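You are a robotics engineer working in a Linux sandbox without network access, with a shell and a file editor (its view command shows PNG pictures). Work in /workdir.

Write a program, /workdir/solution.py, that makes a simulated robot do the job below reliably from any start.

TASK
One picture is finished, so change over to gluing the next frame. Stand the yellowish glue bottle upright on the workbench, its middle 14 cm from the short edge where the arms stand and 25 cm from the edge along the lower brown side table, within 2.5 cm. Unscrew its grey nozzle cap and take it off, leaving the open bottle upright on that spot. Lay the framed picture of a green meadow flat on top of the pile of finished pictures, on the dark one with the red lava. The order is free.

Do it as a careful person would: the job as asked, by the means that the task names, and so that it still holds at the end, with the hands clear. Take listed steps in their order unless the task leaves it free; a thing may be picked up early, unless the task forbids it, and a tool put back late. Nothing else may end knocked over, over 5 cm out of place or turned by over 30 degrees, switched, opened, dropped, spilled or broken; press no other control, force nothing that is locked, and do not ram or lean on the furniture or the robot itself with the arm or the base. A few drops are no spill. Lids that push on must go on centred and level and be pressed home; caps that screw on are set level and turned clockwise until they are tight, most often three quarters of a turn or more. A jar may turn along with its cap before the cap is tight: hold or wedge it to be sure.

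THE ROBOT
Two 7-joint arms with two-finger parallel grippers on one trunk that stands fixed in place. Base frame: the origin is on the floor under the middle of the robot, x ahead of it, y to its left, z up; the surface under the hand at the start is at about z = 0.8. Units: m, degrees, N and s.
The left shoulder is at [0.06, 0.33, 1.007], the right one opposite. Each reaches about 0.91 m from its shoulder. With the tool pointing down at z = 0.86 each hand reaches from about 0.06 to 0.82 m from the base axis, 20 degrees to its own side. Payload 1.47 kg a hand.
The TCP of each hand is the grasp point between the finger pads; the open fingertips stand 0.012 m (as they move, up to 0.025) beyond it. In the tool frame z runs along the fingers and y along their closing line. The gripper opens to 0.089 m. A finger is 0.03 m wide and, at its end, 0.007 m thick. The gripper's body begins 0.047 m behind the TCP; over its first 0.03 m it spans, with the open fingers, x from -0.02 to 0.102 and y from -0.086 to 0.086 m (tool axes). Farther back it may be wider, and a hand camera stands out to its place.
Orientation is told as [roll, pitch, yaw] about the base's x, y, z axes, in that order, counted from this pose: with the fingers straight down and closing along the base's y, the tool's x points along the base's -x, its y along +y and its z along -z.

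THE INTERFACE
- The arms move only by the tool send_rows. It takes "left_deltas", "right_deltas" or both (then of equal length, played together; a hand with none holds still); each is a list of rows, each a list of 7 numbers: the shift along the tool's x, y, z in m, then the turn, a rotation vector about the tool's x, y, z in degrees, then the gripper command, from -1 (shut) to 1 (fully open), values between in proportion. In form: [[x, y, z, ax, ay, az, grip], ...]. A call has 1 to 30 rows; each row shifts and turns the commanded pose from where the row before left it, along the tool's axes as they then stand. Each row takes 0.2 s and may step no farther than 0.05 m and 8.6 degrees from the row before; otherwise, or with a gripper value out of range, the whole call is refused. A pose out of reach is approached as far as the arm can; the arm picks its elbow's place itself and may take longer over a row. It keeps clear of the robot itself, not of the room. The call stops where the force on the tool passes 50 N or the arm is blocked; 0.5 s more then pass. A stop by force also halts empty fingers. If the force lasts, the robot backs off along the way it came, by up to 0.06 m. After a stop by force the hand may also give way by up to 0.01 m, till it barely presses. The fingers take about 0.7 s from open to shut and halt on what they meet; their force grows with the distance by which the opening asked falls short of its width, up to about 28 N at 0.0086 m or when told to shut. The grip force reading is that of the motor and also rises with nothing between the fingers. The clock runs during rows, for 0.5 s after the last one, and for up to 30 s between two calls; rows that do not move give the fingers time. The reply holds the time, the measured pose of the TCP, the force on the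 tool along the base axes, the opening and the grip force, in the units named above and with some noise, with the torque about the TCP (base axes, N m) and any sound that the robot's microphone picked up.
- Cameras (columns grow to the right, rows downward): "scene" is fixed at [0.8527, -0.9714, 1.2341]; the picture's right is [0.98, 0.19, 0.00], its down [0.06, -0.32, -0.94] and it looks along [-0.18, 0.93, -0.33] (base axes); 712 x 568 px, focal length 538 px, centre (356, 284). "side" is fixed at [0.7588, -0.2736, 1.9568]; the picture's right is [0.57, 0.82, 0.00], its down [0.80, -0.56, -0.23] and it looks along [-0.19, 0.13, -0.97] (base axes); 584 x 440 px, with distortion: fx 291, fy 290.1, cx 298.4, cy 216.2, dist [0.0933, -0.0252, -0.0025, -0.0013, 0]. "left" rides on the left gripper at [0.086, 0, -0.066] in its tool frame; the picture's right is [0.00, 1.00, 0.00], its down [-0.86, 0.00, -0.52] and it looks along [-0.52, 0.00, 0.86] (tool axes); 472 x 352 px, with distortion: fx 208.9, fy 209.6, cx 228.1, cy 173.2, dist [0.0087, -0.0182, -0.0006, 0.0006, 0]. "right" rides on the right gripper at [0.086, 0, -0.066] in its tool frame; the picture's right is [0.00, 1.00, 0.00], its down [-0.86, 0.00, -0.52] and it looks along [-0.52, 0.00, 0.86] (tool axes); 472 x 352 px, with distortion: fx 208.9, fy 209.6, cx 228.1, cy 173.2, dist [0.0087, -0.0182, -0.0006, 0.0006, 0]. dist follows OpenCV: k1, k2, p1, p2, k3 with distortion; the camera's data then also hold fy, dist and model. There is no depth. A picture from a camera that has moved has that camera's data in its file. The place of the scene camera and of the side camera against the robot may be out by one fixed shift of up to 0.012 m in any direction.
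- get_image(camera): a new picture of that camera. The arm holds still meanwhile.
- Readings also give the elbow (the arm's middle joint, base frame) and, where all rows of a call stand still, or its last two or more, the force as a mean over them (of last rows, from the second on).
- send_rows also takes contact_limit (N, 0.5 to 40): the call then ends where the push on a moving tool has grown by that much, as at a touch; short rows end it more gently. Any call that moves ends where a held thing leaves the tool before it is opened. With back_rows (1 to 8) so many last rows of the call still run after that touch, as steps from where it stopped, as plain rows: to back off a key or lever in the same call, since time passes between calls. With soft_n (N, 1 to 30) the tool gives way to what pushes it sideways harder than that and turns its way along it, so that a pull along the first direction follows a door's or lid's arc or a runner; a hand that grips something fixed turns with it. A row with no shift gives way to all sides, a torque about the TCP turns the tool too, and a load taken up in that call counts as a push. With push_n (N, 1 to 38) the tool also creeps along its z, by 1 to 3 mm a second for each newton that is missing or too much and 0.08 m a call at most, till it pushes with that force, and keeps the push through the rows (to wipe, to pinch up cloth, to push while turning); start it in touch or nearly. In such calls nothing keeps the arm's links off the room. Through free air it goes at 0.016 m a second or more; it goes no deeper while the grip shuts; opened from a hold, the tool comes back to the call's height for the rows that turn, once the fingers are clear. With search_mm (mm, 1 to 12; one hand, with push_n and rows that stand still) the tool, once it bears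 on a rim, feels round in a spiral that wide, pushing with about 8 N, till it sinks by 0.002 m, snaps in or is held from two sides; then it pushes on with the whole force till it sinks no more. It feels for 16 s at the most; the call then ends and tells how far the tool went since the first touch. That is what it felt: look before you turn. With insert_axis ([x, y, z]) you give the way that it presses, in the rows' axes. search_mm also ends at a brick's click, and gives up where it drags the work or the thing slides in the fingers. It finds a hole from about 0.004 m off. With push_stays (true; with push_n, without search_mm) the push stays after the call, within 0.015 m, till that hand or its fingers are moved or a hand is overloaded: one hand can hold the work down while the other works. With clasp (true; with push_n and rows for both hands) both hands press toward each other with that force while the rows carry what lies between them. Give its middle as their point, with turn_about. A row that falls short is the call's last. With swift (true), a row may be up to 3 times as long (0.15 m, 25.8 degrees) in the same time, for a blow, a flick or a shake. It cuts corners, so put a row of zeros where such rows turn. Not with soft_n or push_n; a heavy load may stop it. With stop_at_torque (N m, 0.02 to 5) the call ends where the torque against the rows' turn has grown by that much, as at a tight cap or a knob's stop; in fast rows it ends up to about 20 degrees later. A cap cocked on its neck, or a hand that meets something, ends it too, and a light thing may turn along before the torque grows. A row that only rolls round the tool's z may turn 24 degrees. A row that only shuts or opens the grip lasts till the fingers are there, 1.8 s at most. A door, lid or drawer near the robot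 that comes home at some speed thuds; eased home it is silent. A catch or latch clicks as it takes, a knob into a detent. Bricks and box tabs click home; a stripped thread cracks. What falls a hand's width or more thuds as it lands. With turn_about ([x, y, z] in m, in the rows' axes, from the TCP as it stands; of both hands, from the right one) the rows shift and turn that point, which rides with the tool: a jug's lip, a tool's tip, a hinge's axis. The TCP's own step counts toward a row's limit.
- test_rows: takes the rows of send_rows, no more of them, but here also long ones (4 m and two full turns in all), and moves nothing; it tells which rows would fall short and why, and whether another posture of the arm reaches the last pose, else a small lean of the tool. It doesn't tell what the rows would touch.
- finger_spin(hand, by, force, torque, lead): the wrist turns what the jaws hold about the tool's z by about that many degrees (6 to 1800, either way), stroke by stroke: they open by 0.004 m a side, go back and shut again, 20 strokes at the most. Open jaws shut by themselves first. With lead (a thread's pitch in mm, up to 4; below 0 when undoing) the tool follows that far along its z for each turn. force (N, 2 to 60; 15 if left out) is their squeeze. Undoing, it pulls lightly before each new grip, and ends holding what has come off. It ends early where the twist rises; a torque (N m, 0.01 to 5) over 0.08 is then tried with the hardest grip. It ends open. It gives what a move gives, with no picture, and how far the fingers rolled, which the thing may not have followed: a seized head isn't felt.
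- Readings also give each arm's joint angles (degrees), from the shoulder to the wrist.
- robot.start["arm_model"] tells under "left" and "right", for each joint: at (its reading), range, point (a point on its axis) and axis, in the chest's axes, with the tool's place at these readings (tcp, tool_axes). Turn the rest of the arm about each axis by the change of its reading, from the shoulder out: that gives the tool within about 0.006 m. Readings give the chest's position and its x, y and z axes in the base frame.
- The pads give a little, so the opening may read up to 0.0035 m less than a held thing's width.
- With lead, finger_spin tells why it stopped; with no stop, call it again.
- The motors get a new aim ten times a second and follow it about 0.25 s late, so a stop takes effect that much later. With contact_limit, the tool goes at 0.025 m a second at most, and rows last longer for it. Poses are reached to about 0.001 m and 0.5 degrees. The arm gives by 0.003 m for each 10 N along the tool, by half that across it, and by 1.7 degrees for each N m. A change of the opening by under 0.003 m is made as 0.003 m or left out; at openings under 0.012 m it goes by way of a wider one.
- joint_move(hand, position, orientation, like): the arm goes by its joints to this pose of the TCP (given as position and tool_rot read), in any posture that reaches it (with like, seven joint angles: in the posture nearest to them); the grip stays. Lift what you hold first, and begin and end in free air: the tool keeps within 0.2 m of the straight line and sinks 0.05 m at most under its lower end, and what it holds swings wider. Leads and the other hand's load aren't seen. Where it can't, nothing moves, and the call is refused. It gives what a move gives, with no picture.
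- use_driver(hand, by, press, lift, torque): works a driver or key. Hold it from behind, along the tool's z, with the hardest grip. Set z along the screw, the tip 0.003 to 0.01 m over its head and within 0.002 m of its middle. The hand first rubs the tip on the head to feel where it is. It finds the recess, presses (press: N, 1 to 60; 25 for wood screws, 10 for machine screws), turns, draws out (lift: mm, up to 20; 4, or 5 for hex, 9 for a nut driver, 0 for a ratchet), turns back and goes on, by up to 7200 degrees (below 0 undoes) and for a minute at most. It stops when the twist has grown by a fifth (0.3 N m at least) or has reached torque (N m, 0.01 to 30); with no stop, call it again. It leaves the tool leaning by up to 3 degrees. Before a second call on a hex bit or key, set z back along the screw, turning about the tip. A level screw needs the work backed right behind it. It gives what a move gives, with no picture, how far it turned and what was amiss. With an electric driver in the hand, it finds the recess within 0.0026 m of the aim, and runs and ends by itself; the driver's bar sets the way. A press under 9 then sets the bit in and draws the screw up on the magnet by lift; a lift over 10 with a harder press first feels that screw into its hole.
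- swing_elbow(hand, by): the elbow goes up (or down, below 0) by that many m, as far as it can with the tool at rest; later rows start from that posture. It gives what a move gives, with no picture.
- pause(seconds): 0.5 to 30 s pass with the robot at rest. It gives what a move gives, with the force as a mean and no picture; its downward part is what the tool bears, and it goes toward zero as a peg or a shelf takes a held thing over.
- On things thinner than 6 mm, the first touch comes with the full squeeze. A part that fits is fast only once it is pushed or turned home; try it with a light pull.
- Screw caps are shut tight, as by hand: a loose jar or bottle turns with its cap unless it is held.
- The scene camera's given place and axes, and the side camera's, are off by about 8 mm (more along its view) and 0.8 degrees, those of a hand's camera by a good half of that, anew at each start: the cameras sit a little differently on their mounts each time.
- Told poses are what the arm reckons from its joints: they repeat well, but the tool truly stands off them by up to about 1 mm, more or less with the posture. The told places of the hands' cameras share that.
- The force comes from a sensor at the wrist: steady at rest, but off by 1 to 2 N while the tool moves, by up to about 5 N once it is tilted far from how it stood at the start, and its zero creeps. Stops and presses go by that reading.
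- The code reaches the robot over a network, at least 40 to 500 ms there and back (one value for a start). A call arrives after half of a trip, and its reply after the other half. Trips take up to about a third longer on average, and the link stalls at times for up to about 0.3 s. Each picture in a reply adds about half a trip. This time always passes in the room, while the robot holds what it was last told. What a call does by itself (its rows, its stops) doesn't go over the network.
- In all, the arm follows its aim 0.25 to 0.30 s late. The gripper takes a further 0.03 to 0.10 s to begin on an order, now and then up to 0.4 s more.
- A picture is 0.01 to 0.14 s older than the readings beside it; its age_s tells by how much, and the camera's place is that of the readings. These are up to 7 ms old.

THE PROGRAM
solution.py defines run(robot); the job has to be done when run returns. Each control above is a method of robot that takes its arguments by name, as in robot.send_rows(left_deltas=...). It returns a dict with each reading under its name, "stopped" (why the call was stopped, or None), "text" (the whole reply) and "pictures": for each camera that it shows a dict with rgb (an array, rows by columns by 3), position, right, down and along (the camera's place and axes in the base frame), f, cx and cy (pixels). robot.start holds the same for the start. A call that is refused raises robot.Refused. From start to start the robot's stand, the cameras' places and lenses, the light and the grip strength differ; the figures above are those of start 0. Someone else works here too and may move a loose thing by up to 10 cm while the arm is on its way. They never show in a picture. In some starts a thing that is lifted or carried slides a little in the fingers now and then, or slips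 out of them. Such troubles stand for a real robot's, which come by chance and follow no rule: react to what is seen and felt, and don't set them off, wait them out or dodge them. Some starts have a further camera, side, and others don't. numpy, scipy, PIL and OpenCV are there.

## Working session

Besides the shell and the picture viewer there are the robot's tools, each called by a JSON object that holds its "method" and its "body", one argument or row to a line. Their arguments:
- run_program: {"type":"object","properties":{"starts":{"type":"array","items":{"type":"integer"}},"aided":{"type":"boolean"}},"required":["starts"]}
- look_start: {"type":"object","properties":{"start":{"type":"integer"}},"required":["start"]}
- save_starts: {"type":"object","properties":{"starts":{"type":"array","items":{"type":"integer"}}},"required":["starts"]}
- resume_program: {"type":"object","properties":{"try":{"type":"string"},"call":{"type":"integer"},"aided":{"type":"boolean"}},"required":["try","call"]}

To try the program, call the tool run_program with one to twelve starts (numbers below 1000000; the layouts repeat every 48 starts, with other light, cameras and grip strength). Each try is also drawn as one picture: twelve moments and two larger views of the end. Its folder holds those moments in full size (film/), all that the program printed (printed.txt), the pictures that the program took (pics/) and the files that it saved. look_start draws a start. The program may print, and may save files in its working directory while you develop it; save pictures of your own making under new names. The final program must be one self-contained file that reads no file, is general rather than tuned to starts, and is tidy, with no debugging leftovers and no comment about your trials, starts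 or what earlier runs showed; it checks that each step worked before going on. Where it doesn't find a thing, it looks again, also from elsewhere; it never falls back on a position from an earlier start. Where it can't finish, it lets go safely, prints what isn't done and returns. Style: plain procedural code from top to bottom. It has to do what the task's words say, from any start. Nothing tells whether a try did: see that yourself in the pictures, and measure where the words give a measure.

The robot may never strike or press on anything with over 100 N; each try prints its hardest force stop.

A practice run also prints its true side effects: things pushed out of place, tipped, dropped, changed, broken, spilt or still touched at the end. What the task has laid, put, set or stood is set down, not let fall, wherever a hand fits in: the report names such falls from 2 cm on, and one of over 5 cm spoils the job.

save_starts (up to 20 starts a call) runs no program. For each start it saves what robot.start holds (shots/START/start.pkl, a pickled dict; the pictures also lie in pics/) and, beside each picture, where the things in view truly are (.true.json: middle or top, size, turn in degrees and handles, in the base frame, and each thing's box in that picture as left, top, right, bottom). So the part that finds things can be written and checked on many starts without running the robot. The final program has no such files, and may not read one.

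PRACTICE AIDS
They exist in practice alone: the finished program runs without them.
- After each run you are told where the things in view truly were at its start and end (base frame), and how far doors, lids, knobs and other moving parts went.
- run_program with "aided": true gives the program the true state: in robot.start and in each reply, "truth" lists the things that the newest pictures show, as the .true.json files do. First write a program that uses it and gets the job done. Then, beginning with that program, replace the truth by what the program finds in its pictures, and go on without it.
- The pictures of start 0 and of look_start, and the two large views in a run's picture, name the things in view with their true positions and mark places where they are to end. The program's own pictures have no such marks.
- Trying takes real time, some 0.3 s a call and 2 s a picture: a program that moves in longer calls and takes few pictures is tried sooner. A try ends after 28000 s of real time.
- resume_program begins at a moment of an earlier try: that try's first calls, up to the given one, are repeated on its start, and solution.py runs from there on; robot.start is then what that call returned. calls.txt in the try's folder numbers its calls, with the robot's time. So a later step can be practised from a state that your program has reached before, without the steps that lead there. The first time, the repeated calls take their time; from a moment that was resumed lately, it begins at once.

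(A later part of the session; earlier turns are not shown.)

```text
move t=153.5 [0.2763, -0.1438, 1.0296] [0.1, 80.1, 160.3] F [0.3, 0.2, -0.1] M [-0.02, -0.01, -0.06] open 0.0883 0.1 q [77.4, -2.4, 10.0, 135.7, -98.0, 66.8, 133.1]

start 8: the program ran to its end; ended at 140 s after 46 calls; force stops 0; side effects: none; picture: runs/007_start8/film.png
truly, at the start (base frame, m): glue bottle middle [0.425, 0.146, 0.834], turned -26.0 degrees; workbench front top [0.44, -0.03, 0.8], turned -90.0 degrees; framed meadow picture middle [0.73, 0.19, 0.877], turned -90.0 degrees; framed volcano picture middle [0.878, -0.202, 0.877], turned -86.0 degrees; nozzle cap middle [0.465, 0.229, 0.834], turned -26.0 degrees; empty picture frame middle [0.388, 0.144, 0.811], turned -92.0 degrees; staple gun middle [0.426, -0.366, 0.811], turned -73.0 degrees; staple gun lever middle [0.382, -0.368, 0.811], turned to -0.0 degrees (shut 0.0, open 26.0); staple magazine middle [0.462, -0.386, 0.811], slid to 0.0003 (shut 0.0, open 0.09); board offcut middle [0.493, -0.383, 0.801], turned -90.0 degrees; magazine catch middle [0.456, -0.429, 0.811], turned to -0.0 degrees (shut 0.0, open 28.0)
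truly, at the end (base frame, m): glue bottle middle [0.404, -0.173, 0.866], turned 168.0 degrees; workbench front top [0.44, -0.03, 0.8], turned -90.0 degrees; framed meadow picture middle [0.877, -0.202, 0.899], turned -86.0 degrees; framed volcano picture middle [0.878, -0.202, 0.877], turned -86.0 degrees; nozzle cap middle [0.52, -0.17, 0.838], turned 5.0 degrees; staple gun middle [0.426, -0.366, 0.811], turned -73.0 degrees; staple gun lever middle [0.382, -0.368, 0.811], turned to -0.0 degrees (shut 0.0, open 26.0); staple magazine middle [0.462, -0.386, 0.811], slid to 0.0003 (shut 0.0, open 0.09); empty picture frame middle [0.388, 0.144, 0.811], turned -92.0 degrees; board offcut middle [0.493, -0.383, 0.801], turned -90.0 degrees; magazine catch middle [0.456, -0.429, 0.811], turned to -0.0 degrees (shut 0.0, open 28.0); framed night sky picture middle [0.827, -0.194, 0.855], turned -90.0 degrees; framed lagoon picture middle [0.818, -0.198, 0.833], turned -1.0 degrees; framed sunset picture middle [0.83, -0.2, 0.811], turned 0.0 degrees; board offcut middle [0.419, -0.493, 0.776], turned -90.0 degrees; moulding length middle [0.665, -0.449, 0.782], turned -1.0 degrees
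truly, parts that move: staple gun lever turns from 0 (shut) to 26 (open) degrees: -0 at the start, -0 to -0 on the way, -0 at the end; staple magazine slides from 0 (shut) to 90 (open) mm: 0.3 at the start, 0.3 to 0.3 on the way, 0.3 at the end; magazine catch turns from 0 (shut) to 28 (open) degrees: -0 at the start, -0 to -0 on the way, -0 at the end
9528] [-0.2, 0.0, -19.9] F [0.1, -0.1, 0.2] M [0.01, 0.01, 0.0] open 0.0601 0.0 q [36.8, -16.7, -11.2, 136.2, -3.8, 60.4, -132.2]  
      > glue bottle ([0.404, -0.173, 0.866], 168.0, 0)
      > nozzle cap ([0.404, -0.173, 0.967], 6.0, 0)
: [[1.0, 0.0, 0.0], [0.0, 1.0, 0.0], [0.0, 0.0, 1.0]]
fingers rolled: -570.0
strokes: 4
stopped: it has come off its thread and is still held
spin t=125.2 [0.4042, -0.1721, 0.9622] [-0.5, 0.0, 9.6] F [0.1, -0.2, -0.4] M [0.03, 0.01, -0.01] open 0.0291 28.6 q [36.1, -17.3, -10.4, 135.1, -4.0, 62.1, -161.5] STOP it has come off its thread and is still held
      > nozzle cap ([0.404, -0.173, 1.017], 7.0, 0)
move t=126.8 [0.404, -0.1722, 1.0126] [-0.5, 0.0, 9.6] F [0.3, 0.0, -0.1] M [0.01, 0.04, -0.01] open 0.0291 28.0 q [36.2, -19.3, -9.9, 128.5, -4.0, 70.7, -161.4]  
      > nozzle cap ([0.52, -0.171, 1.016], 6.0, 0)
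move t=128.4 [0.5201, -0.1706, 1.0115] [-0.5, 0.0, 9.5] F [0.1, -0.2, -0.3] M [0.02, 0.02, -0.01] open 0.0291 28.6 q [33.6, 2.1, -14.5, 107.2, 0.0, 70.9, -170.4]  
      > nozzle cap ([0.521, -0.17, 0.855], 6.0, 0)
move t=130.2 [0.5204, -0.1695, 0.8507] [-0.5, 0.1, 9.5] F [0.0, -0.5, 0.1] M [0.06, 0.0, -0.01] open 0.0291 27.9 q [31.5, 12.5, -12.5, 122.2, 3.1, 45.8, -172.4]  
      > nozzle cap ([0.521, -0.17, 0.854], 7.0, 0)
move t=131.4 [0.5205, -0.1694, 0.8498] [-0.5, 0.1, 9.6] F [0.5, -0.1, 0.1] M [0.02, 0.08, -0.02] open 0.0291 27.4 q [31.5, 12.6, -12.5, 122.2, 3.1, 45.7, -172.5] STOP stopped in row 3 (right hand): the force on the tool changed by as much as was asked; the commanded pose now lies on the row's line, as far along as the tool got
      > nozzle cap ([0.52, -0.17, 0.838], 5.0, 0)
grip t=132.4 [0.5206, -0.1694, 0.8498] [-0.5, 0.1, 9.6] F [0.2, -0.1, -0.3] M [0.01, 0.03, -0.01] open 0.0605 0.1 q [31.5, 12.7, -12.5, 122.2, 3.1, 45.7, -172.5]  
move t=134.9 [0.5191, -0.1702, 1.0998] [-0.5, 0.1, 9.6] F [0.4, -0.1, -0.4] M [0.01, 0.06, 0.0] open 0.0605 0.1 q [30.0, 2.1, -10.9, 92.7, -0.1, 85.4, -170.4]  
grip t=135.9 [0.3982, -0.1711, 0.8663] [0.3, 80.2, 160.2] F [-0.4, 0.5, -0.5] M [-0.03, -0.09, -0.04] open 0.0883 0.1 q [94.5, 30.6, -24.9, 122.8, -116.5, 54.4, 160.6]  
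move t=138.1 [0.3247, -0.1439, 0.88] [0.2, 80.2, 160.0] F [0.1, 0.6, -0.1] M [0.0, -0.02, -0.07] open 0.0883 0.0 q [100.8, 21.5, -20.8, 133.5, -109.8, 62.5, 158.0]  
move t=139.8 [0.3241, -0.1435, 1.03] [0.1, 80.1, 159.9] F [-0.2, 0.3, -0.1] M [-0.01, -0.03, -0.02] open 0.0883 0.1 q [99.2, -1.8, -19.6, 134.7, -104.7, 61.5, 134.0]

start 9: the program ran to its end; ended at 142 s after 46 calls; force stops 0; side effects: none; picture: runs/007_start9/film.png
truly, at the start (base frame, m): glue bottle middle [0.475, 0.146, 0.834], turned -26.0 degrees; workbench front top [0.49, -0.03, 0.8], turned -90.0 degrees; framed meadow picture middle [0.78, 0.19, 0.877], turned -90.0 degrees; framed volcano picture middle [0.928, -0.202, 0.877], turned -86.0 degrees; nozzle cap middle [0.515, 0.229, 0.834], turned -26.0 degrees; empty picture frame middle [0.438, 0.144, 0.811], turned -92.0 degrees; staple gun middle [0.476, -0.366, 0.811], turned -73.0 degrees; staple gun lever middle [0.432, -0.368, 0.811], turned to -0.0 degrees (shut 0.0, open 26.0); staple magazine middle [0.512, -0.386, 0.811], slid to 0.0003 (shut 0.0, open 0.09); board offcut middle [0.543, -0.383, 0.801], turned -90.0 degrees; magazine catch middle [0.506, -0.429, 0.811], turned to -0.0 degrees (shut 0.0, open 28.0)
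truly, at the end (base frame, m): glue bottle middle [0.454, -0.172, 0.866], turned 167.0 degrees; workbench front top [0.49, -0.03, 0.8], turned -90.0 degrees; framed meadow picture middle [0.929, -0.204, 0.899], turned -86.0 degrees; framed volcano picture middle [0.928, -0.202, 0.877], turned -86.0 degrees; nozzle cap middle [0.57, -0.17, 0.838], turned -2.0 degrees; staple gun middle [0.476, -0.366, 0.811], turned -73.0 degrees; staple gun lever middle [0.432, -0.368, 0.811], turned to -0.0 degrees (shut 0.0, open 26.0); staple magazine middle [0.512, -0.386, 0.811], slid to 0.0003 (shut 0.0, open 0.09); board offcut middle [0.543, -0.383, 0.801], turned -90.0 degrees; empty picture frame middle [0.438, 0.144, 0.811], turned -92.0 degrees; magazine catch middle [0.506, -0.429, 0.811], turned to -0.0 degrees (shut 0.0, open 28.0); framed night sky picture middle [0.877, -0.195, 0.855], turned -90.0 degrees; framed lagoon picture middle [0.868, -0.198, 0.833], turned -1.0 degrees; framed sunset picture middle [0.88, -0.2, 0.811], turned 0.0 degrees; board offcut middle [0.469, -0.493, 0.776], turned -90.0 degrees; moulding length middle [0.715, -0.449, 0.782], turned -1.0 degrees
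truly, parts that move: staple gun lever turns from 0 (shut) to 26 (open) degrees: -0 at the start, -0 to -0 on the way, -0 at the end; staple magazine slides from 0 (shut) to 90 (open) mm: 0.3 at the start, 0.3 to 0.3 on the way, 0.3 at the end; magazine catch turns from 0 (shut) to 28 (open) degrees: -0 at the start, -0 to -0 on the way, -0 at the end
5, -1.4, 59.9, -136.9]  
      > glue bottle ([0.455, -0.172, 0.866], 167.0, 0)
      > nozzle cap ([0.456, -0.172, 0.968], -2.0, 0)
: [[1.0, 0.0, 0.0], [0.0, 1.0, 0.0], [0.0, 0.0, 1.0]]
fingers rolled: -560.0
strokes: 4
stopped: it has come off its thread and is still held
spin t=126.2 [0.4561, -0.1716, 0.9644] [-0.2, -0.4, -0.2] F [0.1, -0.1, -0.4] M [0.01, 0.02, 0.0] open 0.0297 27.7 q [25.5, -8.1, -3.4, 126.3, -0.9, 61.5, -157.3] STOP it has come off its thread and is still held
      > nozzle cap ([0.456, -0.172, 1.018], -2.0, 0)
move t=127.8 [0.4562, -0.1716, 1.0144] [-0.2, -0.4, -0.2] F [-0.1, 0.4, -0.4] M [-0.05, -0.02, 0.0] open 0.0297 27.5 q [25.5, -10.0, -3.3, 119.9, -0.9, 69.8, -157.3]  
      > glue bottle ([0.455, -0.172, 0.867], 167.0, 0)
      > nozzle cap ([0.57, -0.171, 1.019], -2.0, 0)
move t=129.4 [0.5702, -0.1702, 1.0154] [-0.1, -0.4, -0.2] F [-0.3, -0.1, 0.7] M [0.02, -0.06, 0.0] open 0.0297 27.6 q [22.4, 10.9, -5.5, 95.7, 0.8, 73.1, -163.0]  
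      > glue bottle ([0.454, -0.172, 0.866], 167.0, 0)
      > nozzle cap ([0.57, -0.171, 0.854], -2.0, 1)
move t=131.2 [0.5704, -0.1699, 0.8494] [-0.1, 0.2, -0.1] F [1.5, -0.3, 2.4] M [0.01, 0.39, 0.08] open 0.0297 28.4 q [20.8, 20.4, -3.6, 110.8, 1.6, 49.2, -163.6]  
      > nozzle cap ([0.57, -0.171, 0.853], -2.0, 1)
move t=132.5 [0.5701, -0.1696, 0.8488] [-0.3, 0.4, -0.1] F [2.5, -0.3, -0.3] M [0.03, 0.22, 0.04] open 0.0297 27.8 q [20.8, 20.6, -3.5, 110.6, 1.4, 49.4, -163.4] STOP stopped in row 3 (right hand): the force on the tool changed by as much as was asked; the commanded pose now lies on the row's line, as far along as the tool got
      > nozzle cap ([0.57, -0.17, 0.838], -2.0, 0)
grip t=133.8 [0.5702, -0.1698, 0.849] [-0.1, 0.2, -0.1] F [2.5, 0.5, 0.7] M [-0.04, 0.32, -0.02] open 0.0603 0.1 q [20.7, 20.4, -3.5, 110.8, 1.5, 49.1, -163.5]  
move t=136.3 [0.5668, -0.17, 1.0995] [-0.1, -0.3, -0.1] F [0.4, 0.1, -0.7] M [-0.01, 0.06, -0.01] open 0.0603 0.0 q [19.2, 11.3, -1.8, 81.3, 0.2, 87.2, -162.5]  
grip t=137.4 [0.4488, -0.1709, 0.8662] [-0.9, 79.9, 159.1] F [1.1, -0.4, 0.7] M [0.07, 0.12, 0.0] open 0.0885 0.1 q [83.4, 32.1, -20.1, 118.3, -122.7, 52.2, 160.3]  
move t=139.7 [0.3748, -0.1438, 0.88] [-1.0, 79.8, 158.9] F [1.1, -0.4, 0.9] M [0.09, 0.14, 0.0] open 0.0885 0.0 q [89.3, 22.3, -16.6, 130.8, -117.0, 59.9, 158.2]  
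move t=141.6 [0.3753, -0.1436, 1.0304] [-1.3, 79.8, 158.6] F [1.1, -0.5, 0.5] M [0.07, 0.1, 0.0] open 0.0885 0.0 q [87.3, 0.7, -15.8, 131.5, -109.9, 54.9, 134.7]

start 10: the program ran to its end; ended at 144 s after 46 calls; force stops 0; side effects: none; picture: runs/007_start10/film.png
truly, at the start (base frame, m): glue bottle middle [0.375, 0.146, 0.834], turned -26.0 degrees; workbench front top [0.39, -0.03, 0.8], turned -90.0 degrees; framed meadow picture middle [0.68, 0.19, 0.877], turned -90.0 degrees; framed volcano picture middle [0.828, -0.202, 0.877], turned -86.0 degrees; nozzle cap middle [0.415, 0.229, 0.834], turned -26.0 degrees; empty picture frame middle [0.338, 0.144, 0.811], turned -92.0 degrees; pine test block middle [0.68, 0.19, 0.817], turned -90.0 degrees; staple gun middle [0.376, -0.366, 0.811], turned -73.0 degrees; staple gun lever middle [0.332, -0.368, 0.811], turned to -0.0 degrees (shut 0.0, open 26.0); staple magazine middle [0.412, -0.386, 0.811], slid to 0.0003 (shut 0.0, open 0.09); board offcut middle [0.443, -0.383, 0.801], turned -90.0 degrees; magazine catch middle [0.406, -0.429, 0.811], turned to -0.0 degrees (shut 0.0, open 28.0)
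truly, at the end (base frame, m): glue bottle middle [0.355, -0.174, 0.866], turned 167.0 degrees; workbench front top [0.39, -0.03, 0.8], turned -90.0 degrees; framed meadow picture middle [0.828, -0.203, 0.899], turned -86.0 degrees; framed volcano picture middle [0.828, -0.202, 0.877], turned -86.0 degrees; nozzle cap middle [0.471, -0.17, 0.838], turned 30.0 degrees; staple gun middle [0.376, -0.366, 0.811], turned -73.0 degrees; staple gun lever middle [0.332, -0.368, 0.811], turned to -0.0 degrees (shut 0.0, open 26.0); staple magazine middle [0.412, -0.386, 0.811], slid to 0.0003 (shut 0.0, open 0.09); board offcut middle [0.443, -0.383, 0.801], turned -90.0 degrees; empty picture frame middle [0.338, 0.144, 0.811], turned -92.0 degrees; magazine catch middle [0.406, -0.429, 0.811], turned to -0.0 degrees (shut 0.0, open 28.0); framed night sky picture middle [0.777, -0.194, 0.855], turned -90.0 degrees; framed lagoon picture middle [0.768, -0.198, 0.833], turned -1.0 degrees; framed sunset picture middle [0.78, -0.2, 0.811], turned 0.0 degrees; board offcut middle [0.369, -0.493, 0.776], turned -90.0 degrees; moulding length middle [0.615, -0.449, 0.782], turned -1.0 degrees
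truly, parts that move: staple gun lever turns from 0 (shut) to 26 (open) degrees: -0 at the start, -0 to -0 on the way, -0 at the end; staple magazine slides from 0 (shut) to 90 (open) mm: 0.3 at the start, 0.3 to 0.3 on the way, 0.3 at the end; magazine catch turns from 0 (shut) to 28 (open) degrees: -0 at the start, -0 to -0 on the way, -0 at the end
.4, -0.1, 0.1] M [0.0, -0.06, 0.01] open 0.0595 0.0 q [43.5, -26.9, -14.1, 144.1, -7.4, 62.2, -125.7]  
      > glue bottle ([0.355, -0.173, 0.866], 167.0, 0)
      > nozzle cap ([0.354, -0.174, 0.967], 30.0, 0)
: [[1.0, 0.0, 0.0], [0.0, 1.0, 0.0], [0.0, 0.0, 1.0]]
fingers rolled: -620.0
strokes: 4
stopped: it has come off its thread and is still held
spin t=126.7 [0.3541, -0.1733, 0.9637] [-0.7, -0.2, 59.9] F [-0.4, 0.1, 0.3] M [-0.01, -0.07, 0.0] open 0.0291 27.4 q [100.1, -55.7, -55.2, 139.6, -43.8, 82.8, -172.0] STOP it has come off its thread and is still held
      > nozzle cap ([0.354, -0.174, 1.017], 30.0, 0)
move t=128.6 [0.3538, -0.1737, 1.0139] [-0.7, -0.2, 59.9] F [0.1, -0.3, 0.0] M [0.06, 0.01, 0.0] open 0.0291 28.3 q [106.2, -60.2, -51.3, 132.4, -43.5, 93.8, -169.0]  
      > glue bottle ([0.355, -0.174, 0.866], 167.0, 0)
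      > nozzle cap ([0.471, -0.169, 1.017], 30.0, 0)
move t=130.0 [0.4704, -0.1695, 1.0136] [-0.7, -0.2, 60.0] F [-0.2, 0.0, -0.1] M [0.02, -0.01, 0.0] open 0.0291 28.3 q [123.4, -61.8, -66.0, 112.5, -55.2, 98.6, -175.3]  
      > nozzle cap ([0.47, -0.171, 0.852], 30.0, 0)
move t=131.9 [0.47, -0.1707, 0.849] [-0.7, -0.2, 59.9] F [0.1, -0.3, 0.5] M [0.04, 0.0, 0.0] open 0.0291 27.4 q [121.8, -69.9, -83.7, 127.3, -70.9, 82.6, -170.9]  
      > nozzle cap ([0.471, -0.17, 0.838], 30.0, 0)
move t=134.5 [0.4703, -0.1702, 0.8349] [-0.7, -0.2, 59.9] F [-0.7, 0.1, 0.8] M [0.01, -0.11, 0.01] open 0.0291 28.0 q [122.3, -71.1, -85.5, 127.7, -73.0, 82.0, -170.3] STOP stopped in row 10 (right hand): the force on the tool changed by as much as was asked; the commanded pose now lies on the row's line, as far along as the tool got
grip t=135.8 [0.4702, -0.1702, 0.8349] [-0.7, -0.2, 59.9] F [-0.5, -0.1, 0.2] M [0.01, -0.08, 0.01] open 0.0595 0.1 q [122.3, -71.2, -85.5, 127.7, -73.0, 82.0, -170.3]  
move t=138.2 [0.47, -0.1708, 1.1] [-0.6, -0.3, 59.9] F [-0.4, -0.2, 0.4] M [0.04, -0.06, -0.02] open 0.0595 0.1 q [130.7, -60.7, -58.5, 98.5, -54.1, 112.0, -175.1]  
grip t=139.5 [0.3501, -0.1708, 0.8652] [0.7, 80.2, 160.6] F [0.4, -1.9, 1.0] M [0.09, 0.14, 0.27] open 0.0883 0.1 q [74.0, 26.4, 4.2, 127.0, -115.8, 68.6, 155.0]  
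move t=141.9 [0.2758, -0.1439, 0.879] [0.6, 80.1, 160.5] F [0.4, -1.8, 0.7] M [0.07, 0.11, 0.25] open 0.0883 0.1 q [79.0, 19.8, 9.9, 135.2, -106.9, 74.8, 154.6]  
move t=143.6 [0.276, -0.1437, 1.0289] [0.5, 80.0, 160.4] F [0.2, -2.2, 1.2] M [0.1, 0.16, 0.33] open 0.0883 0.0 q [76.0, -2.6, 11.3, 135.9, -98.2, 66.3, 133.3]

start 12: the program ran to its end; ended at 151 s after 46 calls; force stops 0; side effects: none; picture: runs/007_start12/film.png
truly, at the start (base frame, m): glue bottle middle [0.475, 0.146, 0.834], turned -26.0 degrees; workbench front top [0.49, -0.03, 0.8], turned -90.0 degrees; framed meadow picture middle [0.78, 0.19, 0.877], turned -90.0 degrees; framed volcano picture middle [0.928, -0.202, 0.877], turned -86.0 degrees; nozzle cap middle [0.515, 0.229, 0.834], turned -26.0 degrees; empty picture frame middle [0.438, 0.144, 0.811], turned -92.0 degrees; staple gun middle [0.476, -0.366, 0.811], turned -73.0 degrees; staple gun lever middle [0.432, -0.368, 0.811], turned to -0.0 degrees (shut 0.0, open 26.0); staple magazine middle [0.512, -0.386, 0.811], slid to 0.0003 (shut 0.0, open 0.09); pine test block middle [0.78, 0.19, 0.817], turned -90.0 degrees; board offcut middle [0.543, -0.383, 0.801], turned -90.0 degrees
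truly, at the end (base frame, m): glue bottle middle [0.453, -0.173, 0.866], turned 168.0 degrees; workbench front top [0.49, -0.03, 0.8], turned -90.0 degrees; framed meadow picture middle [0.928, -0.201, 0.899], turned -86.0 degrees; framed volcano picture middle [0.929, -0.202, 0.877], turned -86.0 degrees; nozzle cap middle [0.569, -0.17, 0.838], turned 27.0 degrees; staple gun middle [0.476, -0.366, 0.811], turned -73.0 degrees; staple gun lever middle [0.432, -0.368, 0.811], turned to -0.0 degrees (shut 0.0, open 26.0); staple magazine middle [0.512, -0.386, 0.811], slid to 0.0003 (shut 0.0, open 0.09); empty picture frame middle [0.438, 0.144, 0.811], turned -92.0 degrees; board offcut middle [0.543, -0.383, 0.801], turned -90.0 degrees; magazine catch middle [0.506, -0.429, 0.811], turned to -0.0 degrees (shut 0.0, open 28.0); framed night sky picture middle [0.877, -0.195, 0.855], turned -90.0 degrees; framed lagoon picture middle [0.868, -0.198, 0.833], turned -1.0 degrees; framed sunset picture middle [0.88, -0.2, 0.811], turned 0.0 degrees; board offcut middle [0.469, -0.493, 0.776], turned -90.0 degrees; moulding length middle [0.715, -0.449, 0.782], turned -1.0 degrees
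truly, parts that move: staple gun lever turns from 0 (shut) to 26 (open) degrees: -0 at the start, -0 to -0 on the way, -0 at the end; staple magazine slides from 0 (shut) to 90 (open) mm: 0.3 at the start, 0.3 to 0.3 on the way, 0.3 at the end; magazine catch turns from 0 (shut) to 28 (open) degrees: -0 at the start, -0 to -0 on the way, -0 at the end
([0.455, -0.172, 0.97], 25.0, 0)
: [[1.0, 0.0, 0.0], [0.0, 1.0, 0.0], [0.0, 0.0, 1.0]]
fingers rolled: -740.0
strokes: 5
stopped: it has come off its thread and is still held
spin t=136.3 [0.4552, -0.1724, 0.9653] [-0.4, 0.2, -0.5] F [-0.2, 0.7, -0.2] M [-0.11, -0.04, 0.0] open 0.029 25.8 q [24.6, -7.9, -2.5, 125.8, -0.8, 62.4, -157.0] STOP it has come off its thread and is still held
      > nozzle cap ([0.454, -0.173, 1.02], 25.0, 0)
move t=138.1 [0.4548, -0.1726, 1.0148] [-0.4, 0.2, -0.5] F [-0.3, 1.0, -0.3] M [-0.14, -0.04, -0.01] open 0.029 25.5 q [24.5, -9.8, -2.4, 119.5, -0.8, 70.6, -157.1]  
      > nozzle cap ([0.571, -0.17, 1.02], 25.0, 0)
move t=139.5 [0.571, -0.17, 1.0147] [-0.4, 0.2, -0.5] F [-0.3, 0.7, 0.0] M [-0.12, -0.05, 0.0] open 0.029 25.9 q [21.5, 11.6, -4.5, 94.6, 0.6, 74.1, -162.5]  
      > glue bottle ([0.453, -0.173, 0.867], 168.0, 0)
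      > nozzle cap ([0.569, -0.17, 0.856], 25.0, 0)
move t=141.3 [0.5693, -0.1697, 0.8508] [-0.4, 0.4, -0.5] F [0.8, 0.9, 1.3] M [-0.16, 0.2, 0.01] open 0.029 26.2 q [20.1, 20.2, -2.8, 110.6, 0.9, 49.7, -162.6]  
      > glue bottle ([0.453, -0.173, 0.868], 168.0, 0)
      > nozzle cap ([0.569, -0.17, 0.855], 25.0, 0)
move t=142.5 [0.5692, -0.1701, 0.8502] [-0.4, 0.4, -0.5] F [0.6, 0.5, 0.2] M [-0.11, 0.09, 0.02] open 0.029 25.6 q [20.1, 20.3, -2.7, 110.7, 0.9, 49.6, -162.6] STOP stopped in row 3 (right hand): the force on the tool changed by as much as was asked; the commanded pose now lies on the row's line, as far along as the tool got
      > glue bottle ([0.453, -0.173, 0.867], 168.0, 0)
      > nozzle cap ([0.569, -0.17, 0.838], 27.0, 0)
grip t=143.7 [0.5693, -0.17, 0.8502] [-0.4, 0.5, -0.5] F [0.0, 0.7, 0.2] M [-0.11, 0.02, 0.01] open 0.0604 0.0 q [20.0, 20.4, -2.7, 110.6, 0.9, 49.7, -162.6]  
move t=146.2 [0.568, -0.1696, 1.1001] [-0.5, 0.5, -0.5] F [0.1, 0.9, -0.4] M [-0.14, 0.02, 0.0] open 0.0604 0.1 q [18.4, 12.4, -0.9, 79.6, -0.1, 88.6, -162.0]  
      > glue bottle ([0.453, -0.173, 0.866], 168.0, 0)
grip t=147.2 [0.4488, -0.172, 0.8673] [1.2, 80.2, 161.1] F [-2.7, -0.1, 2.4] M [0.21, 0.3, 0.2] open 0.0884 0.2 q [96.0, 36.0, -34.2, 117.4, -120.2, 46.2, 164.9]  
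move t=149.5 [0.3751, -0.1443, 0.8814] [1.1, 80.2, 160.9] F [-2.6, -0.2, 2.3] M [0.21, 0.28, 0.22] open 0.0884 0.0 q [103.8, 25.1, -32.0, 130.3, -115.1, 54.8, 161.3]  
move t=151.2 [0.375, -0.1445, 1.0304] [1.1, 80.1, 160.9] F [-2.7, -0.1, 2.1] M [0.18, 0.26, 0.22] open 0.0884 0.1 q [105.8, 1.0, -34.4, 131.5, -110.2, 54.8, 135.6]

start 13: the program ran to its end; ended at 166 s after 46 calls; force stops 0; side effects: none; picture: runs/007_start13/film.png
truly, at the start (base frame, m): glue bottle middle [0.375, 0.146, 0.834], turned -26.0 degrees; workbench front top [0.39, -0.03, 0.8], turned -90.0 degrees; framed meadow picture middle [0.68, 0.19, 0.877], turned -90.0 degrees; framed volcano picture middle [0.828, -0.202, 0.877], turned -86.0 degrees; nozzle cap middle [0.415, 0.229, 0.834], turned -26.0 degrees; empty picture frame middle [0.338, 0.144, 0.811], turned -92.0 degrees; staple gun middle [0.376, -0.366, 0.811], turned -73.0 degrees; staple gun lever middle [0.332, -0.368, 0.811], turned to -0.0 degrees (shut 0.0, open 26.0); staple magazine middle [0.412, -0.386, 0.811], slid to 0.0003 (shut 0.0, open 0.09); board offcut middle [0.443, -0.383, 0.801], turned -90.0 degrees; magazine catch middle [0.406, -0.429, 0.811], turned to -0.0 degrees (shut 0.0, open 28.0)
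truly, at the end (base frame, m): glue bottle middle [0.401, -0.197, 0.834], turned -115.0 degrees; workbench front top [0.39, -0.03, 0.8], turned -90.0 degrees; framed meadow picture middle [0.826, -0.202, 0.899], turned -86.0 degrees; framed volcano picture middle [0.828, -0.202, 0.877], turned -86.0 degrees; nozzle cap middle [0.487, -0.236, 0.834], turned -115.0 degrees; staple gun middle [0.376, -0.366, 0.811], turned -73.0 degrees; staple gun lever middle [0.332, -0.368, 0.811], turned to -0.0 degrees (shut 0.0, open 26.0); staple magazine middle [0.412, -0.386, 0.811], slid to 0.0003 (shut 0.0, open 0.09); empty picture frame middle [0.338, 0.144, 0.811], turned -92.0 degrees; magazine catch middle [0.406, -0.429, 0.811], turned to -0.0 degrees (shut 0.0, open 28.0); framed night sky picture middle [0.777, -0.194, 0.855], turned -90.0 degrees; framed lagoon picture middle [0.768, -0.198, 0.833], turned -1.0 degrees; framed sunset picture middle [0.78, -0.2, 0.811], turned 0.0 degrees; board offcut middle [0.369, -0.493, 0.776], turned -90.0 degrees; moulding length middle [0.615, -0.449, 0.782], turned -1.0 degrees
truly, parts that move: staple gun lever turns from 0 (shut) to 26 (open) degrees: -0 at the start, -0 to -0 on the way, -0 at the end; staple magazine slides from 0 (shut) to 90 (open) mm: 0.3 at the start, 0.3 to 0.3 on the way, 0.3 at the end; magazine catch turns from 0 (shut) to 28 (open) degrees: -0 at the start, -0 to -0 on the way, -0 at the end
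spin t=147.3 [0.3549, -0.1737, 0.9606] [-0.2, 0.1, 58.5] F [0.2, 0.1, 0.4] M [-0.03, 0.03, 0.01] open 0.0444 0.1 q [96.1, -50.7, -54.3, 140.1, -40.1, 78.9, -174.4]  
      > glue bottle ([0.355, -0.175, 0.881], 168.0, 1)
      > nozzle cap ([0.355, -0.174, 0.976], -169.0, 1)
move t=149.1 [0.3551, -0.1736, 1.0063] [-0.3, 0.3, 58.5] F [1.6, -0.1, -12.5] M [-0.08, -0.07, -0.01] open 0.0084 20.6 q [103.8, -57.2, -52.0, 133.1, -41.7, 90.8, -169.9]  
      > glue bottle ([0.361, -0.175, 0.874], -179.0, 31)
      > nozzle cap ([0.408, -0.19, 0.955], -154.0, 31)
move t=150.6 [0.4701, -0.1686, 1.0155] [0.0, 0.2, 58.5] F [0.0, 0.5, 0.1] M [-0.07, -0.01, 0.02] open 0.0 17.1 q [122.6, -59.1, -67.0, 111.9, -52.7, 97.0, -175.2] STOP stopped in row 4 (right hand): the held thing left the tool; the commanded pose is now the measured one
      > nozzle cap ([0.408, -0.19, 0.956], -154.0, 31)
move t=152.6 [0.4697, -0.169, 0.8502] [-0.2, 0.3, 58.5] F [-0.3, 0.2, 0.3] M [-0.04, -0.05, 0.03] open 0.0 17.0 q [122.2, -67.3, -84.6, 126.6, -68.7, 81.1, -170.3]  
      > nozzle cap ([0.407, -0.19, 0.956], -154.0, 31)
move t=156.4 [0.47, -0.1699, 0.8239] [-0.2, 0.3, 58.5] F [-0.3, 0.1, 0.8] M [-0.03, -0.02, 0.02] open 0.0 17.0 q [122.7, -68.1, -88.3, 127.7, -71.6, 78.4, -169.7] STOP stopped in row 16 (right hand): the force on the tool changed by as much as was asked; the commanded pose now lies on the row's line, as far along as the tool got
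grip t=157.9 [0.4698, -0.1703, 0.8238] [-0.3, 0.2, 58.4] F [-0.1, 0.3, 0.3] M [-0.05, -0.01, 0.01] open 0.0597 0.0 q [122.6, -68.1, -88.3, 127.9, -71.7, 78.3, -169.6]  
move t=160.7 [0.4702, -0.1701, 1.1004] [0.0, 0.1, 58.5] F [-0.1, 0.2, 0.4] M [-0.03, -0.02, 0.01] open 0.0597 0.1 q [129.5, -58.0, -60.2, 97.9, -51.6, 110.3, -175.4]  
      > glue bottle ([0.402, -0.197, 0.834], -115.0, 90)
      > nozzle cap ([0.488, -0.236, 0.834], -115.0, 90)
grip t=161.8 [0.3501, -0.1711, 0.8666] [2.2, 80.1, 162.6] F [0.5, -1.7, -0.9] M [-0.01, -0.11, 0.22] open 0.0888 0.1 q [74.4, 26.3, 3.9, 126.7, -115.1, 68.6, 154.9]  
      > glue bottle ([0.401, -0.197, 0.834], -115.0, 90)
      > nozzle cap ([0.487, -0.236, 0.834], -115.0, 90)
move t=164.1 [0.2758, -0.144, 0.8798] [1.8, 80.1, 162.3] F [0.5, -1.9, -0.7] M [0.02, -0.08, 0.25] open 0.0888 0.0 q [79.5, 19.9, 9.5, 134.8, -106.2, 74.9, 154.5]  
move t=166.0 [0.2756, -0.1444, 1.0309] [2.1, 80.1, 162.5] F [0.7, -1.7, -0.9] M [0.0, -0.11, 0.23] open 0.0888 0.0 q [76.6, -2.4, 11.0, 135.4, -97.6, 66.9, 133.2]
```

```bash
cd /workdir; ls; ls dev; ls runs | head -50; cat solution.py; cat dev/common.py; cat dev/kin.py; cat dev/mont.py
```

```text
dev
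pics
runs
shots
solution.py
start0
cams.py
common.py
g.png
g.py
k2.py
kin.py
lib0.py
m1.png
m2.png
m3.png
mont.py
tab.py
004_start11
005_start6
006_start11
007_start0
007_start1
007_start10
007_start12
007_start13
007_start2
007_start3
007_start4
007_start5
007_start7
007_start8
007_start9
import numpy as np, cv2, pickle, time
from scipy.spatial.transform import Rotation as Rot
np.set_printoptions(precision=4,suppress=True,linewidth=200)
DOWN=np.diag([-1.,1,-1])
S={}
def note(r):
    S['last']=r
    return r
def pose(hand):
    r=S['last']
    return np.array(r[hand+'_position']), Rot.from_euler('xyz',r[hand+'_tool_rot'],degrees=True).as_matrix()@DOWN
def tool(heading,pitch,xdir):
    h,p=np.radians([heading,pitch]); z=np.array([np.cos(h)*np.cos(p),np.sin(h)*np.cos(p),-np.sin(p)])
    l=np.array([-np.sin(h),np.cos(h),0]); u=np.cross(z,l)
    x={'L':l,'R':-l,'U':u,'D':-u}[xdir]
    return np.stack([x,np.cross(z,x),z],1)
def rpy(R): return Rot.from_matrix(R@DOWN.T).as_euler('xyz',degrees=True).tolist()
def rows_to(p0,R0,p1,R1,grip,step=0.03,turn=6):
    w=Rot.from_matrix(R0.T@R1).as_rotvec(degrees=True); d=np.array(p1)-p0
    n=int(max(1,np.ceil(np.linalg.norm(d)/step),np.ceil(np.linalg.norm(w)/turn)))
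    rows=[];R=R0; Q=Rot.from_rotvec(w/n,degrees=True).as_matrix()
    for i in range(n):
        rows.append([*(R.T@d/n),*(w/n),grip]); R=R@Q
    return [[float(v) for v in r] for r in rows]
def say(tag,hand):
    r=S['last']
    print(tag,'t=%.1f'%r['clock'],r[hand+'_position'],r[hand+'_tool_rot'],'F',r[hand+'_force'],'M',r[hand+'_moment'],'open',r[hand+'_opening'],r[hand+'_grasp_force'],'q',r[hand+'_joint angles'],'STOP' if r['stopped'] else '',r['stopped'] or '')
def gv(width): return float(np.clip(2*width/0.089-1,-1,1))
def move(hand,p,R=None,width=None,step=0.03,turn=6,tag='move',**kw):
    p0,R0=pose(hand)
    if R is None: R=R0
    if p is None: p=p0
    if width is not None: S[hand]=gv(width)
    rows=rows_to(p0,R0,p,R,S.get(hand,1.0),step,turn)
    for i in range(0,len(rows),30):
        r=note(S['robot'].send_rows(**{hand+'_deltas':rows[i:i+30]},**kw))
        if r['stopped']: break
    say(tag,hand); return r
def grip(hand,width,n=1):
    S[hand]=gv(width)
    r=note(S['robot'].send_rows(**{hand+'_deltas':[[0,0,0,0,0,0,S[hand]]]*n})); say('grip',hand); return r
def jmove(hand,p,R,like=None):
    kw={'like':[float(v) for v in like]} if like is not None else {}
    r=note(S['robot'].joint_move(hand=hand,position=[float(v) for v in p],orientation=rpy(R),**kw)); say('jmove',hand); return r
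def snap(cam,name):
    r=S['robot'].get_image(camera=cam)
    pickle.dump(r,open(name+'.pkl','wb'))
    return r
def tru(name,r=None):
    for t in (r or S['last']).get('truth',[]):
        if t['name']==name: return t
def begin(robot):
    S['robot']=robot; note(robot.start)
def rz(a): return Rot.from_euler('z',a,degrees=True).as_matrix()
def uv(a): return np.array([np.cos(np.radians(a)),np.sin(np.radians(a)),0])
NAMES=('framed meadow picture','framed volcano picture','glue bottle','nozzle cap','empty picture frame','staple gun')
T={}
def note(r):
    S['last']=r
    for t in r.get('truth',[]):
        if t['name'] in NAMES:
            k=(t['centre'],t['yaw'],t['tilt'])
            o=T.get(t['name'])
            if o is None or k!=(o['centre'],o['yaw'],o['tilt']): print('      >',t['name'],k)
            T[t['name']]=t
    return r
def look():
    note2=S['robot'].get_image(camera='side' if 'side' in S['robot'].start['pictures'] else 'scene'); l=S['last']; note(note2); S['last']=l
def cen(n): return np.array(T[n]['centre'])
def run(robot):
    begin(robot)
    M,V,B,C=NAMES[:4]
    goal=np.array(tru('workbench front')['top'])+[-0.04,-0.14,0]
    jmove('left',[0.5,0.48,1.2],rz(-45)@tool(0,45,'U'))
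    h='right'; hd=4; d=0.008
    for k in range(3):
        m=cen(M); my=T[M]['yaw']+90
        R=tool(my+hd,22,'L')
        g=m-(0.1395-d)*uv(my)
        pre=g-0.055*R[:,2]
        if k==0: jmove(h,pre+[0,0,0.15],R,[50,55,-10,75,-110,40,45])
        move(h,pre,R,width=0.05); look()
        if np.linalg.norm(cen(M)-m)<0.003: break
        print('MOVED'); move(h,pre+[0,0,0.1])
    move(h,g,contact_limit=4)
    move(h,g+[0,0,0.012],tool(my+hd,16,'L'),width=0.036,step=0.004)
    move(h,g+[0,0,0.025],tool(my+hd,9,'L'),width=0.0,step=0.003)
    move(h,g+[0,0,0.045],tool(my+hd,0,'L'),step=0.005,turn=2)
    v=cen(V); vy=T[V]['yaw']+90; over=0.08
    t=v-(0.1395-d+over)*uv(vy)
    r=move(h,t+[0,0,0.045],tool(hd+vy,0,'L'),step=0.015,turn=2); look()
    if r['stopped']: print(r['text']); return
    move(h,t+[0,0,0.015],step=0.002,contact_limit=2)
    move(h,t+[0,0,0.022],width=0.034)
    move(h,t+[0,0,0.024]-0.05*uv(hd+vy),step=0.01)
    move(h,pose(h)[0]+[0,0,0.08],tool(vy-15,10,'L'))
    Rp=tool(vy,45,'U'); e=v-0.1395*uv(vy)
    q=e-(over+0.04)*uv(vy); q[2]=0.897
    jmove(h,q+[0,0,0.08],Rp,[20,35,-15,100,0,-15,10])
    move(h,q,width=0.089)
    move(h,q+uv(vy)*(over+0.04-0.019),step=0.005)
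    move(h,pose(h)[0]-0.03*uv(vy)+[0,0,0.08])
    jmove('right',[0.35,-0.4,1.15],DOWN,[48,-44,-34,114,-24,103,-163])
    h='left'; P=10; phi=-20
    for k in range(3):
        b=cen(B); c=cen(C); a=np.degrees(np.arctan2(*(c-b)[1::-1]))
        R=tool(a,90+P,'U'); g=b.copy(); g[2]=0.838
        if k==0: jmove(h,g-0.15*R[:,2],R,[17,9,3,129,14,44,74])
        move(h,g-0.08*R[:,2],R); look()
        if np.linalg.norm(cen(B)-b)<0.003: break
        print('MOVED')
    move(h,g,step=0.01,contact_limit=5)
    grip(h,0)
    for p,R,turn in((g+[0,0,0.04],None,6),(goal+[0,0,0.08],tool(phi,90+P,'U'),6),(goal+[0,0,0.09],tool(phi,55,'U'),4),(goal+[0,0,0.08],tool(phi,P,'U'),4)):
        r=move(h,p,R,turn=turn)
        if r['stopped']: print(r['text']); note(robot.pause(seconds=2)); look(); return
    move(h,goal+[0,0,0.045],step=0.002,contact_limit=3)
    grip(h,0.089); grip(h,0); look()
    c=cen(C)
    h='right'
    Rc=tool(phi,90,'D')
    jmove(h,[c[0],c[1],1.05],Rc,[33,-19,-7,118,-2,82,-133])
    move(h,[c[0],c[1],0.99],width=0.06)
    move(h,[c[0],c[1],0.953],step=0.005,contact_limit=4)
    r=note(robot.finger_spin(hand='right',by=-1440,force=28,lead=-3,torque=1.5)); print(r['text'].split('chest axes')[1]); S['right']=-1; say('spin',h)
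    p=pose(h)[0]
    move(h,p+[0,0,0.05],step=0.01)
    s=goal+[0.12,0,0]
    move(h,[s[0],s[1],p[2]+0.05]); move(h,[s[0],s[1],0.85]); move(h,[s[0],s[1],0.82],step=0.002,contact_limit=2)
    grip(h,0.06); move(h,[s[0],s[1],1.1])
    grip('left',0.089); p,R=pose('left'); move('left',p-0.08*R[:,2],step=0.01); move('left',p-0.08*R[:,2]+[0,0,0.15]); look()
import pickle,json,glob,numpy as np,cv2
def load(s): return pickle.load(open(f'/workdir/shots/{s}/start.pkl','rb'))
def truth(s):
    th={}
    for f in glob.glob(f'/workdir/shots/{s}/pics/*.true.json'):
        for t in json.load(open(f))['things']: th[t['name']]=t
    return th
def proj(c,P):
    P=np.atleast_2d(P)-c['position']
    x=P@c['right']/(P@c['along']); y=P@c['down']/(P@c['along'])
    if 'dist' in c:
        k1,k2,p1,p2,k3=c['dist']; r2=x*x+y*y; g=1+k1*r2+k2*r2*r2+k3*r2**3
        x,y=x*g+2*p1*x*y+p2*(r2+2*x*x), y*g+p1*(r2+2*y*y)+2*p2*x*y
    return np.stack([c['f']*x+c['cx'],c.get('fy',c['f'])*y+c['cy']],-1)
import numpy as np
from scipy.spatial.transform import Rotation as Rot
from scipy.optimize import least_squares
import sys; sys.path.insert(0,'/workdir/dev')
from common import load
D=load(0); M=D['arm_model']; CH=np.array([0,0,1.007])
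R0=np.diag([-1.,1,-1])
def rod(a,t):
    K=np.array([[0,-a[2],a[1]],[a[2],0,-a[0]],[-a[1],a[0],0]])
    return np.eye(3)+np.sin(t)*K+(1-np.cos(t))*K@K
def fk(h,q):
    m=M[h]; R=np.eye(3); t=np.zeros(3); pts=[]
    for i in range(7):
        a=np.array(m['axis'][i]); a=a/np.linalg.norm(a); p=np.array(m['point'][i])
        pts.append(R@p+t+CH)
        Q=rod(a,np.radians(q[i]-m['at'][i]))
        t=t+R@(p-Q@p); R=R@Q
    return R@np.array(m['tcp'])+t+CH, R@np.array(m['tool_axes']).T, np.array(pts)
def ik(h,p,R,q0,w=1e-5):
    lo,hi=np.array(M[h]['range']).T
    def f(q):
        a,B,_=fk(h,q)
        return np.r_[a-p,0.2*Rot.from_matrix(B@R.T).as_rotvec(),w*(q-q0)]
    s=least_squares(f,np.clip(q0,lo+3,hi-3),bounds=(lo+2,hi-2))
    return s.x,np.linalg.norm(s.fun[:6])
def iks(h,p,R,n=12,seed=0):
    rng=np.random.default_rng(seed); out=[]
    for k in range(n):
        q0=np.array(M[h]['at'],float)
        if k: q0+=rng.normal(size=7)*[30,20,30,20,90,50,0]; q0[6]=rng.uniform(-170,170)
        q,e=ik(h,np.array(p),R,q0)
        out.append((e,q))
    return out
def tool(heading,pitch,xdir):
    """z along heading, pitched down; x nearest to xdir"""
    h,p=np.radians([heading,pitch]); z=np.array([np.cos(h)*np.cos(p),np.sin(h)*np.cos(p),-np.sin(p)])
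    if xdir=='L': x=np.array([-np.sin(h),np.cos(h),0])
    elif xdir=='R': x=-np.array([-np.sin(h),np.cos(h),0])
    elif xdir=='U': x=np.array([np.cos(h)*np.sin(p),np.sin(h)*np.sin(p),np.cos(p)])
    elif xdir=='D': x=-np.array([np.cos(h)*np.sin(p),np.sin(h)*np.sin(p),np.cos(p)])
    return np.stack([x,np.cross(z,x),z],1)
np.set_printoptions(precision=3,suppress=True,linewidth=200)
def show(h,p,R,n=8):
    for e,q in iks(h,p,R,n):
        pts=fk(h,q)[2]; print('  %.4f'%e,q.round(0),'elbow',pts[3],'wrist',pts[5])
if __name__=='__main__':
    for s in (3,7):
        d=load(s)
        for h in('left','right'): print(fk(h,d[h+'_joint angles'])[0],d[h+'_position'])
    for hd in (0,20):
      for pt in (0,20):
        print('meadow right',hd,pt); show('right',[0.665,0.19,0.877],tool(hd,pt,'R'),5)
    for hd in (4,24):
      for pt in (0,20):
        print('volc right',hd,pt); show('right',[0.79,-0.21,0.899],tool(hd,pt,'R'),5)
import sys,cv2,numpy as np
def mont(files,cols,out,scale=1.0):
    ims=[cv2.imread(f) for f in files]
    ims=[cv2.resize(i,None,fx=scale,fy=scale,interpolation=cv2.INTER_AREA if scale<1 else cv2.INTER_CUBIC) for i in ims]
    h=max(i.shape[0] for i in ims); w=max(i.shape[1] for i in ims)
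    rows=(len(ims)+cols-1)//cols
    M=np.zeros((rows*h,cols*w,3),np.uint8)
    for k,i in enumerate(ims):
        M[k//cols*h:k//cols*h+i.shape[0],k%cols*w:k%cols*w+i.shape[1]]=i
    cv2.imwrite(out,M)
if __name__=='__main__':
    mont(sys.argv[4:],int(sys.argv[2]),sys.argv[1],float(sys.argv[3]))
```

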